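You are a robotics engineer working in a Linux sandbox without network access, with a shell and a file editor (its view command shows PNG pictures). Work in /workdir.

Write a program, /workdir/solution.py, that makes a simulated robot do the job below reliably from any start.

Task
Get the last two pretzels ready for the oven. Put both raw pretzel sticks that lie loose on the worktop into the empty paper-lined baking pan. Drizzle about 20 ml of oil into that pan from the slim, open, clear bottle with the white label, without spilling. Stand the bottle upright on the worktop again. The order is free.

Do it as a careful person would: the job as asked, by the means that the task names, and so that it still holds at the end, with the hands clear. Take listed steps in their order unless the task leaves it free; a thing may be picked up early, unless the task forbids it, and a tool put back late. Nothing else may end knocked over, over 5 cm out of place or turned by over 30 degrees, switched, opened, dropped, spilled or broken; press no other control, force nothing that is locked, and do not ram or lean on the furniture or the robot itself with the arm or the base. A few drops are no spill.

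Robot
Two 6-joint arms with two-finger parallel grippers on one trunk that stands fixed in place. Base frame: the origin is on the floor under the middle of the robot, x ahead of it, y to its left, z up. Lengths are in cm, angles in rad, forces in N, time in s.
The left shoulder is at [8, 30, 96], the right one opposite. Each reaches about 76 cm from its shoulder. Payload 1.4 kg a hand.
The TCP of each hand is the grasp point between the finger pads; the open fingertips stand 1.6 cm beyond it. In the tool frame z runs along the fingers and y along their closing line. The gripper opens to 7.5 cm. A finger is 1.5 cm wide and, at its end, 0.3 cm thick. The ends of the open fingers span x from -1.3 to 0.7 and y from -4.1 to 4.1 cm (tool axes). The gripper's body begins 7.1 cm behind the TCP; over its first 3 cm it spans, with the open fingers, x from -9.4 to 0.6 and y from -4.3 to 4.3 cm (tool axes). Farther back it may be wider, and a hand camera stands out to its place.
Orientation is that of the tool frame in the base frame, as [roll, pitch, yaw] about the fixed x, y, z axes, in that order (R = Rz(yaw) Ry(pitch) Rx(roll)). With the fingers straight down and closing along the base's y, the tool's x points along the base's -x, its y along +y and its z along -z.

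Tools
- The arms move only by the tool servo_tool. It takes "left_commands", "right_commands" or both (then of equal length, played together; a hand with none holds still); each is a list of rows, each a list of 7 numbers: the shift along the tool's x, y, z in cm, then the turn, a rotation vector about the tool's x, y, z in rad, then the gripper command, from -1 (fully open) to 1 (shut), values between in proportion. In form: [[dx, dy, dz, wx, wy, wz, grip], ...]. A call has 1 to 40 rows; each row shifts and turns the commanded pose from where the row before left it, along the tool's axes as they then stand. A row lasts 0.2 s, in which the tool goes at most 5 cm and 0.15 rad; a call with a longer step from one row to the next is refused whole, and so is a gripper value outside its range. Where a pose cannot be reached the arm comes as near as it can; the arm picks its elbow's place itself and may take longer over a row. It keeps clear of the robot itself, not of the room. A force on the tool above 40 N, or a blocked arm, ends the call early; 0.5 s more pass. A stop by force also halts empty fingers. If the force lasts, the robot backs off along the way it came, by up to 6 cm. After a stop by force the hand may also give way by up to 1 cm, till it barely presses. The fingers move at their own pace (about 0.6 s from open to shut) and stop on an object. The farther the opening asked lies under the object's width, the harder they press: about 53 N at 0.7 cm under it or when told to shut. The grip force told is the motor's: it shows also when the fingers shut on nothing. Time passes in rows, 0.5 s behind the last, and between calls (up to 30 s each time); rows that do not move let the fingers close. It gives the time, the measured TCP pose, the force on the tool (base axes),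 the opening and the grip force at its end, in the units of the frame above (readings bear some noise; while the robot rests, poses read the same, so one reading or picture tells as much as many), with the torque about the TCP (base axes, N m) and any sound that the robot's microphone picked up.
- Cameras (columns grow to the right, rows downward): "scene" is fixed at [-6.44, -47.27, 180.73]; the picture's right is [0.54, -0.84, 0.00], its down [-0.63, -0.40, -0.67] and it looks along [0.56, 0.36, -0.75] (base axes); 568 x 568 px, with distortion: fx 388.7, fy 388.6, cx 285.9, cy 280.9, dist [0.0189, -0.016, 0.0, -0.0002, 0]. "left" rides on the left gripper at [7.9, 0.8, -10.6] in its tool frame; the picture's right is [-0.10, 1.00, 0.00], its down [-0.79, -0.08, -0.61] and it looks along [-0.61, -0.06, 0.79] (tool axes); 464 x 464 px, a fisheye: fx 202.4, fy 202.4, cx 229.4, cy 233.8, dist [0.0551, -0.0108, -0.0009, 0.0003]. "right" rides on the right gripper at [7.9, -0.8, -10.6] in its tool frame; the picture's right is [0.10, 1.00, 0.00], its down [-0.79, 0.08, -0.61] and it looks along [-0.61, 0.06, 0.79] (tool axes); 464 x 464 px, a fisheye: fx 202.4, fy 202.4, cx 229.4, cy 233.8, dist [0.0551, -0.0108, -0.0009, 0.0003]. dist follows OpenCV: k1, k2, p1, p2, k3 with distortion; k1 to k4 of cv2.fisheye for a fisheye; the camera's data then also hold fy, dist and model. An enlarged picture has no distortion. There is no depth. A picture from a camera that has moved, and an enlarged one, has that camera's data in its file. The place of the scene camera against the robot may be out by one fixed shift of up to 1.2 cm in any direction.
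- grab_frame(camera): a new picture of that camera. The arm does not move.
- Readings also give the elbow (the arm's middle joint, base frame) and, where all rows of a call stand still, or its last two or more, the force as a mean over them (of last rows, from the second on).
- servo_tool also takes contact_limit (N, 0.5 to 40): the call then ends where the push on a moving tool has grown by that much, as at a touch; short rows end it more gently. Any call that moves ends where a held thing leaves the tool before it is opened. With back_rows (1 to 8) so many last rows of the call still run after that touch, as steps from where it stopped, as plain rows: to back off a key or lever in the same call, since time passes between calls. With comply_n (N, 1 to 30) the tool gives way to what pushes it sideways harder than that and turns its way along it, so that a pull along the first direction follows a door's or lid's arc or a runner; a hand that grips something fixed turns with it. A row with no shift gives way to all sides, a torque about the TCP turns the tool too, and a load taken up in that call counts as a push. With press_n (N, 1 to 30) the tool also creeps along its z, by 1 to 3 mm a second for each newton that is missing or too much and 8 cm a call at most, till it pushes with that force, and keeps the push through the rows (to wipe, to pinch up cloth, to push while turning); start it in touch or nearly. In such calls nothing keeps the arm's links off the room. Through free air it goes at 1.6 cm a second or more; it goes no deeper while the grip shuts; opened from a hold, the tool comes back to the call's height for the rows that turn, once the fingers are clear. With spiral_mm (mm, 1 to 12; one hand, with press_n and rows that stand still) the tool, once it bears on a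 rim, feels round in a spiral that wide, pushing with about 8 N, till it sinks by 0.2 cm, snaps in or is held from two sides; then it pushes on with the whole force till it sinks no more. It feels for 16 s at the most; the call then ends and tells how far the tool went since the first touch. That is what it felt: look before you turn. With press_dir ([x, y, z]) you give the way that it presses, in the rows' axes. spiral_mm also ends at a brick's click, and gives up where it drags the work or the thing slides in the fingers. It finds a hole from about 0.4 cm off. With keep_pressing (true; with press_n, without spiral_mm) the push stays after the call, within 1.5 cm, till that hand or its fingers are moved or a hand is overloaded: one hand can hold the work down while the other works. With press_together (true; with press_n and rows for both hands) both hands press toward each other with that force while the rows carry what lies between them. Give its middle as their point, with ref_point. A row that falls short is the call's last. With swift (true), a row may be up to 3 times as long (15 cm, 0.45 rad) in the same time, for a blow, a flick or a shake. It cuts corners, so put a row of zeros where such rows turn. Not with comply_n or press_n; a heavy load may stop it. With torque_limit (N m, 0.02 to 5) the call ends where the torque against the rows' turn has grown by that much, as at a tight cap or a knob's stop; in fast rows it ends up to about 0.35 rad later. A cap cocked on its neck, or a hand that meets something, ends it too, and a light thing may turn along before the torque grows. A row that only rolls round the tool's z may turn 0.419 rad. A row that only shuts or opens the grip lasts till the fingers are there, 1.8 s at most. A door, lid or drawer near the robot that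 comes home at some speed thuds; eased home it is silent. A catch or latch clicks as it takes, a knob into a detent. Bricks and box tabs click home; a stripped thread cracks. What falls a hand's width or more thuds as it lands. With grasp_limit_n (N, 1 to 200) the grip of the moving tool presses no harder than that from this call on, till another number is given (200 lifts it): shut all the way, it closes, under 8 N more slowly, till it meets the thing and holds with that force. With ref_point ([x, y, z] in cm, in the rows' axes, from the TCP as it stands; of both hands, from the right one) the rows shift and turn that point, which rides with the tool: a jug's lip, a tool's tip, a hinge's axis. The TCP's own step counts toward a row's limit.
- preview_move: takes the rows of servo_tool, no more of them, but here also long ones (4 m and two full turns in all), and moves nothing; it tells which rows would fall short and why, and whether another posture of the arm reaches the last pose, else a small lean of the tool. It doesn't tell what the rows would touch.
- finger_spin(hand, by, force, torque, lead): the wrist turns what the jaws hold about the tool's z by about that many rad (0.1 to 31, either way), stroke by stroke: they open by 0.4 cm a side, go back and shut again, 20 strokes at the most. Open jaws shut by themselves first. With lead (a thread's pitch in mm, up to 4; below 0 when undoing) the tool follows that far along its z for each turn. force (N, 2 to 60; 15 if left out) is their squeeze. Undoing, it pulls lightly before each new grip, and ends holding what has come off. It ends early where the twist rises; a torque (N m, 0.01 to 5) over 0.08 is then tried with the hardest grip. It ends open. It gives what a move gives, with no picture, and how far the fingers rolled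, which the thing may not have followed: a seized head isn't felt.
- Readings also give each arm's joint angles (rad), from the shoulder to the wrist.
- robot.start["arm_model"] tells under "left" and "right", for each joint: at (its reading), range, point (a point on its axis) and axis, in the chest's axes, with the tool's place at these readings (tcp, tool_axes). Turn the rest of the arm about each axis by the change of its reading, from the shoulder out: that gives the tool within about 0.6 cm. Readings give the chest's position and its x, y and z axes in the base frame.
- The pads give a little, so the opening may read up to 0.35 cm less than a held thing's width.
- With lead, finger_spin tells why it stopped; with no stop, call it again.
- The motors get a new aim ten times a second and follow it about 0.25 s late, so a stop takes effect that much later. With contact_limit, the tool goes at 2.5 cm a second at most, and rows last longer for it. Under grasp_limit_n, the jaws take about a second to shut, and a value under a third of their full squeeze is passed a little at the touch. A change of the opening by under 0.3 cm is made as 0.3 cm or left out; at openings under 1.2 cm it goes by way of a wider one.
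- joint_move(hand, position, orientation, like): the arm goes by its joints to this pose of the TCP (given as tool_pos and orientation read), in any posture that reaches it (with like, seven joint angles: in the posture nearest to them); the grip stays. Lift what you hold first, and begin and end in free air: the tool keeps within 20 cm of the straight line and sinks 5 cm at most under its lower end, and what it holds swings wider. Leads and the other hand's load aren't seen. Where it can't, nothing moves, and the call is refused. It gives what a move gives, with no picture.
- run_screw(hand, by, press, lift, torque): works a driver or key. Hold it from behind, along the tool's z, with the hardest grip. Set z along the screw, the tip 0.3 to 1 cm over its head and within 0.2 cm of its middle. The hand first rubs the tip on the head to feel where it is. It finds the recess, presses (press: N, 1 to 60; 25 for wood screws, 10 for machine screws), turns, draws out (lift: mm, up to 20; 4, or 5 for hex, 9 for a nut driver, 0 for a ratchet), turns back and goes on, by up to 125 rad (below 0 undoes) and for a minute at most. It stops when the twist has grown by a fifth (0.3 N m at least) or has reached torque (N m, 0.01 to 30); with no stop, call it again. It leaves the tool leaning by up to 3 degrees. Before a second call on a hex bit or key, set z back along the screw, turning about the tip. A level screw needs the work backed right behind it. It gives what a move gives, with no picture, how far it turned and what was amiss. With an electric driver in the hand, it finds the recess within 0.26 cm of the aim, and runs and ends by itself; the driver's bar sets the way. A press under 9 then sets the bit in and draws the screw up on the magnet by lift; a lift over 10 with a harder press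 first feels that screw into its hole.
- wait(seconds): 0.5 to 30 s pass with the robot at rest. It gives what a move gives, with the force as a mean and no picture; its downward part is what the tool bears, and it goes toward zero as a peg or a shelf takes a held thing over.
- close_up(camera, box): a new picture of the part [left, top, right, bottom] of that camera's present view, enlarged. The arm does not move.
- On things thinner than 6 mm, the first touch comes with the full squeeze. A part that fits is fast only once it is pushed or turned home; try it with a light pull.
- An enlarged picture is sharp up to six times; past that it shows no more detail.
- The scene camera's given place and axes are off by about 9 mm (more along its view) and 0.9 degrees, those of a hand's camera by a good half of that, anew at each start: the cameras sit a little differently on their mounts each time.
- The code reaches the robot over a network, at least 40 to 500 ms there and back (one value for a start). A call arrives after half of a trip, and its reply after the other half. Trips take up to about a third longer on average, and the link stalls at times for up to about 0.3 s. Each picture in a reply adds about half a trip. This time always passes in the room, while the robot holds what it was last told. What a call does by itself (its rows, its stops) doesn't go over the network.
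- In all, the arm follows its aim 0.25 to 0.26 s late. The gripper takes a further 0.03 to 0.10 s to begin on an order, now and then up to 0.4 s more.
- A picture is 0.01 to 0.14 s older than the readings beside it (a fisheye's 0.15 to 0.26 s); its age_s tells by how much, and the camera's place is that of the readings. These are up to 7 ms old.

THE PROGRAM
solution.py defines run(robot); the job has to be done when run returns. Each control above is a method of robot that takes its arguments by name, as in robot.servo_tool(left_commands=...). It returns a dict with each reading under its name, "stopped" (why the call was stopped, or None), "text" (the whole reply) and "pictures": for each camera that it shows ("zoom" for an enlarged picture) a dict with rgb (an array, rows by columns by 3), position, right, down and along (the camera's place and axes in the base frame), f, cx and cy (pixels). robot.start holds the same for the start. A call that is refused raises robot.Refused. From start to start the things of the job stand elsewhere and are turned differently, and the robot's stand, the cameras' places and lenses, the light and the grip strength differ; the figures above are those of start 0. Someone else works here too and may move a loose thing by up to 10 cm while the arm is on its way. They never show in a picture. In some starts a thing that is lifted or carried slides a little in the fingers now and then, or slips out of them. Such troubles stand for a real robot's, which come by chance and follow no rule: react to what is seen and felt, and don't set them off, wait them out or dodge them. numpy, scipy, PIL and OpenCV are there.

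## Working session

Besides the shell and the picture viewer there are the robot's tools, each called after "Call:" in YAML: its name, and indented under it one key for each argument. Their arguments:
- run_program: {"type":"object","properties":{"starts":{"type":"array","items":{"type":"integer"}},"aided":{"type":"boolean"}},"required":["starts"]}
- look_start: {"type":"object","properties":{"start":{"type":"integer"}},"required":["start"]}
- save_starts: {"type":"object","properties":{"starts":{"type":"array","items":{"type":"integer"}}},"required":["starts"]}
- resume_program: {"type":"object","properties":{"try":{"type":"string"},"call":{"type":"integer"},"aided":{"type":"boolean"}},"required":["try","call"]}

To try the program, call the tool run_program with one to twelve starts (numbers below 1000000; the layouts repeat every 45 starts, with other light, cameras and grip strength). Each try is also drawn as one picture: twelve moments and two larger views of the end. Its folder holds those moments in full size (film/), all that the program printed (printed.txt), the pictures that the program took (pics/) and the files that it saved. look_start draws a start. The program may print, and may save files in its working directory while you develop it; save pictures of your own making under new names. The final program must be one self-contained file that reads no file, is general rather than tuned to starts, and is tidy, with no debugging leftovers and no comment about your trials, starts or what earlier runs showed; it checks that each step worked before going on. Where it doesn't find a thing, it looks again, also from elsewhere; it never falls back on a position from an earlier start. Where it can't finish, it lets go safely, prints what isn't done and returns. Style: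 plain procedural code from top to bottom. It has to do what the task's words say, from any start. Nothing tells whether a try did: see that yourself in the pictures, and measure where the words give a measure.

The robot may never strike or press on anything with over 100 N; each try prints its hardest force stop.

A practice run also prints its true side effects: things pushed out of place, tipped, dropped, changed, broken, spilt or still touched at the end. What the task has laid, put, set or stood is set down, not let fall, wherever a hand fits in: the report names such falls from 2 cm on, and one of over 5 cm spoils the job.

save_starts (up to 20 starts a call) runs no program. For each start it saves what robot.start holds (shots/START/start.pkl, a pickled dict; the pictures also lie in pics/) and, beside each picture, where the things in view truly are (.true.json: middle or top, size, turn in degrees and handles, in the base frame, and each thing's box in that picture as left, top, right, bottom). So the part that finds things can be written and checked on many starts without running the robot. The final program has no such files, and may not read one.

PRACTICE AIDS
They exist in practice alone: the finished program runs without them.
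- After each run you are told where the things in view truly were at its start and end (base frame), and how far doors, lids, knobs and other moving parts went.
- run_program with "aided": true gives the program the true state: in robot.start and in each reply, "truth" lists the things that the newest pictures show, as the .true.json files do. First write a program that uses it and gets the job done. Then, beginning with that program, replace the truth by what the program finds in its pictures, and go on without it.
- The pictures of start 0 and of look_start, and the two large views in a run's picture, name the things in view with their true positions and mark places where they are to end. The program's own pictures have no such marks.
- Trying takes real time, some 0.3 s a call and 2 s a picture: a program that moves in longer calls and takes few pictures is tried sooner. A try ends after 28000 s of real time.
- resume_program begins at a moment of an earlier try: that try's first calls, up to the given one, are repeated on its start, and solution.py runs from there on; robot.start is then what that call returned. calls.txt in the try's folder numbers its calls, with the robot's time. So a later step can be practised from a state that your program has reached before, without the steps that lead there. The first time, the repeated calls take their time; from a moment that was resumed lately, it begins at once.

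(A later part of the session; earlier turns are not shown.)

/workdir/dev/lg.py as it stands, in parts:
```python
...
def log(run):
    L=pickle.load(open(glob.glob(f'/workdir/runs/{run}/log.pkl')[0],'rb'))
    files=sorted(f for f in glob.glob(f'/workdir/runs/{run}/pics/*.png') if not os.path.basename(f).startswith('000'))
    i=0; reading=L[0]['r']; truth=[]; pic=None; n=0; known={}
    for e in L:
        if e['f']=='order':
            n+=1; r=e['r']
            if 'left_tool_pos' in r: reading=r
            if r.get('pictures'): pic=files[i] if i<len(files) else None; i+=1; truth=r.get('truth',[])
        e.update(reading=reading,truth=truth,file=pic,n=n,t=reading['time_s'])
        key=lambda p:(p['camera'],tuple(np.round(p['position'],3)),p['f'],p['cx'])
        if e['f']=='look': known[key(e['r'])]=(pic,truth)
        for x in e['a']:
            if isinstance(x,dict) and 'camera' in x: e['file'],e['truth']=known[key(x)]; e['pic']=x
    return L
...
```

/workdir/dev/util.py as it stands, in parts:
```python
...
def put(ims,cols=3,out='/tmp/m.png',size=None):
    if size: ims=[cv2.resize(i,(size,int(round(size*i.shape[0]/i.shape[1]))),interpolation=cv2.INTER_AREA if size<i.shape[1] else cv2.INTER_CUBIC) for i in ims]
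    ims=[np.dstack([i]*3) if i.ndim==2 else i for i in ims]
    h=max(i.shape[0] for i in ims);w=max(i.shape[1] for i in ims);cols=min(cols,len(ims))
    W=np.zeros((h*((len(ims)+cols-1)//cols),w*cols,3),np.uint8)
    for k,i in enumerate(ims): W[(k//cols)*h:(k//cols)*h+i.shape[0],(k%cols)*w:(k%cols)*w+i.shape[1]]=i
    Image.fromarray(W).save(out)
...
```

View /workdir/runs/011_start50/film.png

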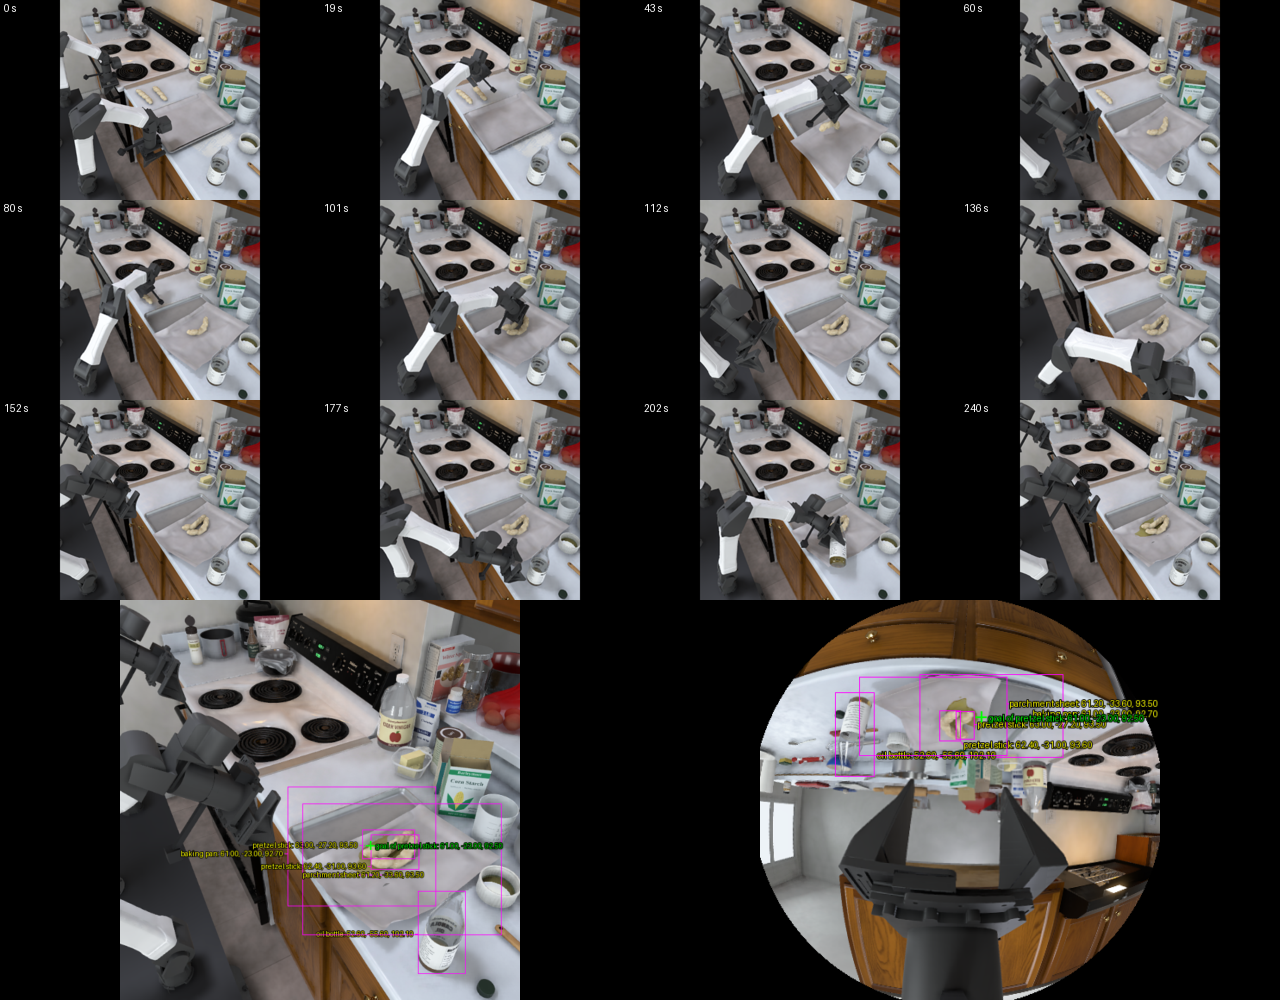

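```bash
cd /workdir && python3 - <<'E'
s=open('dev/lg.py').read()
s=s.replace("key=lambda p:(p['camera'],tuple(np.round(p['position'],3)),p['f'],p['cx'])","key=lambda p:(p['camera'],tuple(np.round(p['along'],5)),p['f'],p['cx'])\n        if e['f']=='start': known[key(dict(e['r']['pictures']['scene'],camera='scene'))]=(f'/workdir/runs/{run}/pics/000_scene.png',e['r'].get('truth',[]))")
open('dev/lg.py','w').write(s)
E
python3 dev/tl.py '011_start50' psbo | cut -c1-170; python3 dev/tl.py '011_start49' o
```

```text
== 011_start50
  5   5.3 settl survey True [np.float64(0.32), np.float64(0.69), np.float64(0.33), np.float64(0.32)] err [ 0.8 -1.4] -0
  9  18.5 sticks line_up 012_right (e[0.5 1.4] -2 odd1.0) (e[0.8 1.8] -0 odd1.0)
 11  19.8 sticks line_up 014_right (e[0.8 1.9] -1 odd1.1) (e[0.4 1.6] -2 odd1.4)
 13  21.1 sticks line_up 016_right (e[0.6 1.7] -2 odd0.4) (e[0.3 1.5] -2 odd0.5)
 16  26.9 feel right 0.72 lean 36 cant -30
 16  26.9 sticks pick_stick 016_right (e[0.3 0.9] -3 odd0.4) (e[0.6 0.7] -2 odd0.4)
 19  31.0 feel right -0.02 lean 36 cant -30
 21  34.2 holds pick_stick 026_right True open 1.85 F 2.4 stick [ 0.2  0.2 -1.9] low 92.0
 23  38.3 STOP ['carry_stick', 'travel', 'persist'] stopped in row 2 (right hand): the held thing left the tool; the comma
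 25  43.3 holds carry_stick 031_right True open 1.22 F 0.7 stick [-0.2  0.5 -4.1] low 94.2
 27  43.3 watch carry_stick True [np.float64(0.2), np.float64(0.0), np.float64(0.36)] err [ -2.1 -13.9] 11
 29  46.0 holds carry_stick 035_right True open 1.22 F 1.0 stick [-0.3 -0.3 -4.9] low 95.4
 31  46.0 watch carry_stick True [np.float64(0.18), np.float64(0.21), np.float64(0.4)] err [ -2.1 -14.3] 13
 37  54.2 sticks move_stick 044_right (e[ 4.5 -1. ] 2 odd2.6)
 37  54.2 MOVE False
 41  60.1 watch survey True [np.float64(0.47), np.float64(0.39), np.float64(0.48)] err [  0.4 -13. ] 13
 45  71.7 sticks line_up 054_right (e[0.4 1.3] -2 odd0.8)
 47  73.0 sticks line_up 056_right (e[0.3 1.6] -2 odd0.9)
 49  74.2 sticks line_up 058_right (e[0.4 1.4] 1 odd0.7)
 52  80.1 feel right 0.48 lean 42 cant -12
 52  80.1 sticks pick_stick 058_right (e[0.5 0.9] 5 odd0.9)
 55  84.7 feel right -0.02 lean 42 cant -12
 57  87.1 holds pick_stick 068_right True open 1.92 F 4.3 stick [-0.5 -0.2 -1.5] low 92.1
 59  93.1 STOP ['carry_stick', 'travel', 'persist'] stopped in row 14 (right hand): the held thing left the tool; the comm
 61  95.3 holds carry_stick 073_right True open 1.22 F 3.8 stick [ 0.1  0.3 -4. ] low 97.7
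 63  95.3 watch carry_stick True [np.float64(0.15), np.float64(0.0), np.float64(0.5)] err [  1.  -12.1] 12
 69 103.3 sticks move_stick 082_right
 69 103.3 MOVE False
 73 107.9 watch survey True [np.float64(0.48), np.float64(0.0), np.float64(0.44)] err [  1.4 -11.5] 11
 73 107.9 no loose; laid 1
 77 112.1 watch survey True [np.float64(0.32), np.float64(0.0), np.float64(0.44)] err [  1.7 -11.1] 11
 81 119.2 sticks line_up 096_right
 81 119.2 line_up None
 81 119.2 MOVE False
 85 123.2 watch survey True [np.float64(0.48), np.float64(0.0), np.float64(0.43)] err [  1.7 -10.8] 11
 85 123.2 no loose; laid 1
 89 126.8 watch survey True [np.float64(0.56), np.float64(0.0), np.float64(0.44)] err [  1.8 -10.3] 11
 93 135.8 sticks line_up 109_right
 93 135.8 line_up None
 93 135.8 MOVE False
 97 139.4 watch survey True [np.float64(0.45), np.float64(0.0), np.float64(0.43)] err [  1.9 -10.5] 11
101 146.9 sticks line_up 117_right
101 146.9 line_up None
101 146.9 MOVE False
105 151.9 watch survey True [np.float64(0.5), np.float64(0.0), np.float64(0.44)] err [  1.8 -10.4] 11
105 151.9 no loose; laid 1
109 156.2 watch survey True [np.float64(0.31), np.float64(0.0), np.float64(0.43)] err [  1.9 -10.8] 12
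113 163.0 sticks line_up 130_right
113 163.0 line_up None
113 163.0 MOVE False
117 166.3 watch survey True [np.float64(0.42), np.float64(0.0), np.float64(0.46)] err [  2.  -10.8] 12
123 173.1 sight close_in 139_right err [-0.5 -0.3  1.6] lean [-1.3  1.8] q [0.35, 0.58]
127 177.8 sight close_in 145_right err [-1.   0.2  1.4] lean [-2.8  2.3] q [0.6]
131 181.1 sight close_in 149_right err [-0.6  0.1  1.3] lean [-2.2  1.8] q [0.6]
136 187.0 refit take_bottle 156_zoom [0.71, 0.72] [0.73, -7.35, 10.96]
142 191.4 watch over_pan False [np.float64(0.0), np.float64(0.3)] err [  2.  -10.8] 12
145 198.1 oil 165_zoom tilt 67.3 (68) q0.94 roll -8.5 V 94.3
148 201.1 oil 168_zoom tilt 73.7 (75) q0.76 roll -8.5 V 96.8
151 204.2 refit read_gauge 172_zoom [0.52, 0.5] [0.69, -7.36, 11.06]
151 204.2 oil 172_zoom tilt 80.3 (81) q0.66 roll -8.5 V 94.0
154 208.3 oil 175_zoom tilt 69.7 (71) q0.83 roll -9.0 V 92.9
156 208.3 watch over_pan False [np.float64(0.0), np.float64(0.33)] err [  2.  -10.8] 12
158 216.5 PORTION 94.3 True
160 218.3 oil 181_zoom tilt 70.0 (71) q0.68 roll -9.5 V 75.3
163 225.1 refit carry_bottle 185_zoom [0.7, 0.72] [0.74, -7.36, 10.81]
172 235.0 sight stand_bottle 194_right err [-0.5 -0.3  1.7] lean [-1.8  1.5] q [0.57]
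== 011_start49
 31  60.8 STOP ['put_down', 'glide', 'persist'] stopped in row 1 (left hand): the held thing left the tool; the comman
107 190.1 oil 130_zoom tilt 66.6 (69) q0.45 roll 0.5 V 85.7
110 194.4 oil 134_zoom tilt 73.3 (76) q0.66 roll 0.5 V 80.6
113 198.6 oil 137_zoom tilt 80.4 (83) q0.82 roll 0.5 V 75.5
116 202.8 oil 140_zoom tilt 75.7 (78) q0.65 roll 1.0 V 77.4
120 212.6 PORTION 95.2 True
122 214.7 oil 146_zoom tilt 75.4 (78) q0.72 roll 1.0 V 47.5
```

```bash
cd /workdir && python3 dev/tl.py '011_start*' h | grep -v "feel\|None" | cut -c1-130 | head -120; ls runs/011_start50/film
```

```text
== 011_start45
 19  37.1 holds pick_stick 024_right True open 1.69 F 3.9 stick [-0.1 -0.3 -2. ] low 92.0
 22  43.0 STOP ['carry_stick', 'travel', 'persist'] stopped in row 3 (right hand): the held thing left the tool; the comma
 24  48.1 holds carry_stick 031_right True open 1.28 F 0.9 stick [-0.4  0.5 -4.4] low 95.2
 32  56.4 MOVE True
 52  87.8 holds pick_stick 065_right True open 2.16 F 3.2 stick [ 0.  -1.4 -1.7] low 92.1
 54  94.2 STOP ['carry_stick', 'travel', 'persist'] stopped in row 12 (right hand): the held thing left the tool; the comm
 56  97.5 holds carry_stick 070_right True open 1.08 F 2.4 stick [-0.1  0.6 -4.3] low 95.1
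 60 100.5 holds carry_stick 074_right True open 1.08 F 2.4 stick [-0.1 -0.  -4.5] low 95.4
 68 108.6 MOVE False
 76 122.1 MOVE False
 81 127.3 MOVE False
 89 143.2 MOVE False
 93 147.8 no loose; laid 1
 98 151.9 MOVE False
106 165.3 MOVE False
111 171.3 MOVE False
== 011_start46
 20  39.3 holds pick_stick 025_left True open 2.29 F 2.7 stick [-0.5 -0.4 -1. ] low 91.9
 22  45.1 STOP ['carry_stick', 'travel', 'persist'] stopped in row 9 (left hand): the held thing left the tool; the comman
 24  46.9 holds carry_stick 030_left True open 1.23 F 3.7 stick [ 0.4  1.4 -5. ] low 95.7
 32  56.1 MOVE True
 51  88.5 holds pick_stick 064_left True open 2.13 F 3.4 stick [-0.6 -0.6 -1.1] low 92.1
 54  94.7 holds carry_stick 068_left True open 1.40 F 3.0 stick [ 0.9  1.2 -4.2] low 97.6
 57  97.4 STOP ['put_down', 'glide', 'persist'] stopped in row 1 (left hand): the held thing left the tool; the comman
 63 105.7 MOVE False
 67 109.8 no loose; laid 2
== 011_start48
 21  37.5 holds pick_stick 026_right True open 1.82 F 4.6 stick [ 0.6 -0.4 -1.5] low 91.9
 23  44.4 STOP ['carry_stick', 'travel', 'persist'] stopped in row 17 (right hand): the held thing left the tool; the comm
 25  45.8 holds carry_stick 031_right True open 1.25 F 3.0 stick [-0.1  0.3 -3.9] low 96.0
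 33  53.1 MOVE True
 57  85.5 holds pick_stick 069_right True open 1.89 F 4.2 stick [ 0.4 -1.  -1.6] low 91.9
 59  91.4 STOP ['carry_stick', 'travel', 'persist'] stopped in row 15 (right hand): the held thing left the tool; the comm
 61  93.8 holds carry_stick 074_right False open 1.18 F 4.3 stick [-0.6  0.9 -4.2] low 95.0
 62  93.8 holds move_stick 075_right False open 1.18 F 4.3 stick [-0.5  0.9 -4.2] low 95.0
 62  93.8 MOVE False
 70 109.3 MOVE False
 74 113.4 no loose; laid 2
== 011_start49
 25  50.2 holds pick_stick 032_left True open 2.30 F 2.5 stick [-0.1 -0.1 -0.7] low 91.9
 28  56.7 holds carry_stick 036_left True open 1.50 F 2.4 stick [ 0.2  0.5 -3.2] low 97.8
 31  60.8 STOP ['put_down', 'glide', 'persist'] stopped in row 1 (left hand): the held thing left the tool; the comman
 37  69.4 MOVE True
 60 111.5 holds pick_stick 076_left True open 1.98 F 4.4 stick [-0.6 -0.  -0.7] low 92.0
 63 118.2 holds carry_stick 080_left True open 1.58 F 2.5 stick [ 0.2  0.1 -3. ] low 98.6
 71 130.0 MOVE True
== 011_start50
 21  34.2 holds pick_stick 026_right True open 1.85 F 2.4 stick [ 0.2  0.2 -1.9] low 92.0
 23  38.3 STOP ['carry_stick', 'travel', 'persist'] stopped in row 2 (right hand): the held thing left the tool; the comma
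 25  43.3 holds carry_stick 031_right True open 1.22 F 0.7 stick [-0.2  0.5 -4.1] low 94.2
 29  46.0 holds carry_stick 035_right True open 1.22 F 1.0 stick [-0.3 -0.3 -4.9] low 95.4
 37  54.2 MOVE False
 57  87.1 holds pick_stick 068_right True open 1.92 F 4.3 stick [-0.5 -0.2 -1.5] low 92.1
 59  93.1 STOP ['carry_stick', 'travel', 'persist'] stopped in row 14 (right hand): the held thing left the tool; the comm
 61  95.3 holds carry_stick 073_right True open 1.22 F 3.8 stick [ 0.1  0.3 -4. ] low 97.7
 69 103.3 MOVE False
 73 107.9 no loose; laid 1
 81 119.2 MOVE False
 85 123.2 no loose; laid 1
 93 135.8 MOVE False
101 146.9 MOVE False
105 151.9 no loose; laid 1
113 163.0 MOVE False
== 011_start51
 19  32.6 holds pick_stick 024_left True open 1.78 F 6.1 stick [-0.5 -0.3 -1. ] low 91.9
 22  39.3 holds carry_stick 028_left True open 1.39 F 2.8 stick [ 1.3  0.6 -4.5] low 96.6
 25  41.8 STOP ['put_down', 'glide', 'persist'] stopped in row 1 (left hand): the held thing left the tool; the comman
 28  45.9  NOTE ['move_stick', 'put_down'] left hand ou row 1 (row 1: the arm can't take that pose from this posture; short by 0.0
 32  49.2 MOVE False
 53  81.4 holds pick_stick 065_left True open 1.87 F 4.1 stick [-0.3 -0.4 -1.3] low 91.9
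 55  85.9 STOP ['carry_stick', 'travel', 'persist'] stopped in row 6 (left hand): the held thing left the tool; the comman
 56  87.8 STOP ['carry_stick', 'travel', 'persist'] stopped in row 5 (left hand): the held thing left the tool; the comman
 58  89.0 holds carry_stick 071_left False open 1.30 F 0.1 stick [  4.7   2.2 -11.1] low 93.2
 59  89.0 holds move_stick 072_left False open 1.30 F 0.1 stick [  4.7   2.2 -11.2] low 93.2
 59  89.0 MOVE False
 63  95.2 no loose; laid 2
== 011_start52
 19  35.2 holds pick_stick 024_right True open 1.86 F 3.4 stick [-0.6 -0.6 -1.1] low 92.0
 22  44.6 STOP ['carry_stick', 'travel', 'persist'] stopped in row 20 (right hand): the held thing left the tool; the comm
 24  45.7 holds carry_stick 030_right True open 1.13 F 5.3 stick [-0.1  0.9 -3.7] low 95.8
 32  53.9 MOVE True
 50  84.0 holds pick_stick 061_right True open 2.15 F 2.6 stick [-0.4 -0.8 -1.3] low 92.0
 52  90.4 STOP ['carry_stick', 'travel', 'persist'] stopped in row 11 (right hand): the held thing left the tool; the comm
 54  94.2 holds carry_stick 066_right True open 1.10 F 3.4 stick [ 0.1  1.2 -3.5] low 94.4
 58  96.9 holds carry_stick 070_right True open 1.10 F 2.8 stick [ 0.3  1.1 -3.8] low 95.8
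 66 104.8 MOVE True
== 011_start53
 19  41.6 holds pick_stick 025_right True open 2.24 F 2.4 stick [ 0.2 -1.2 -1. ] low 92.0
 22  48.4 holds carry_stick 029_right True open 1.36 F 4.1 stick [-0.3 -0.5 -3. ] low 97.1
 30  59.5 MOVE True
 48  96.5 holds pick_stick 062_right True open 2.12 F 2.9 stick [ 0.  -1.1 -1.1] low 91.9
 51 103.2 holds carry_stick 066_right True open 1.32 F 5.0 stick [-0.2 -0.5 -3.3] low 97.1
 59 114.3 MOVE True
== 011_start54
 19  33.9 holds pick_stick 024_left True open 1.91 F 4.3 stick [ 0.2 -0.8 -0.7] low 91.9
 21  38.0 STOP ['carry_stick', 'travel', 'persist'] stopped in row 2 (left hand): the held thing left the tool; the comman
 23  41.8 holds carry_stick 029_left True open 1.14 F 2.5 stick [ 0.6 -1.7 -3.1] low 97.0
 31  50.3 MOVE True
 49  78.1 holds pick_stick 060_left True open 2.11 F 3.8 stick [-0.  -0.5 -0.6] low 91.9
 51  85.5 STOP ['carry_stick', 'travel', 'persist'] stopped in row 15 (left hand): the held thing left the tool; the comma
 53  86.3 holds carry_stick 065_left True open 1.35 F 3.3 stick [ 0.5 -0.7 -2.6] low 97.0
 61  94.8 MOVE True
== 011_start64
 21  39.6 holds pick_stick 026_left True open 2.16 F 3.5 stick [-0.3  0.4 -0.3] low 91.9
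 24  45.6 holds carry_stick 030_left True open 1.42 F 3.0 stick [ 0.1  0.1 -2.1] low 99.9
 28  47.6 holds carry_stick 034_left True open 1.42 F 2.6 stick [-0.  -0.  -2.2] low 98.4
 31  49.8 STOP ['put_down', 'glide', 'persist'] stopped in row 1 (left hand): the held thing left the tool; the comman
 37  56.7 MOVE False
 57  90.5 holds pick_stick 068_left True open 2.18 F 3.8 stick [-0.1  0.4 -0.3] low 92.0
 60  97.1 holds carry_stick 072_left True open 1.49 F 4.7 stick [ 0.2  0.4 -1.5] low 100.1
 68 105.0 MOVE True
106 164.8 STOP ['carry_bottle', 'glide', 'persist'] stopped in row 3 (right hand): the held thing left the tool; the comma
233 340.2  NOTE ['carry_bottle', 'glide'] right hand o row 21 (row 21: the arm is stretched; short by 0.9 cm and 0.017 rad)
00_0s.png
01_19s.png
02_43s.png
03_60s.png
04_80s.png
05_101s.png
06_112s.png
07_136s.png
08_152s.png
09_177s.png
10_202s.png
11_240s.png
```

```bash
cd /workdir && cat > dev/m1.py <<'E'
from util import *
import sys
ims=[]
for spec in sys.argv[2:]:
    run,ns=spec.split(':')
    for n in ns.split(','):
        f=glob.glob(f'/workdir/runs/{run}/pics/{n}_*.png')[0]; im=np.array(Image.open(f).convert('RGB'))
        im=cv2.resize(im,(464,464),interpolation=cv2.INTER_AREA); cv2.putText(im,run[9:]+' '+os.path.basename(f)[:-4],(5,20),0,.6,(255,0,255),2); ims.append(im)
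put(ims,int(sys.argv[1]))
E
python3 dev/m1.py 4 011_start50:026,031,033,044 011_start48:069,074 011_start46:030,032 011_start49:036,038 011_start64:030,032
```

```text
(no output)
```

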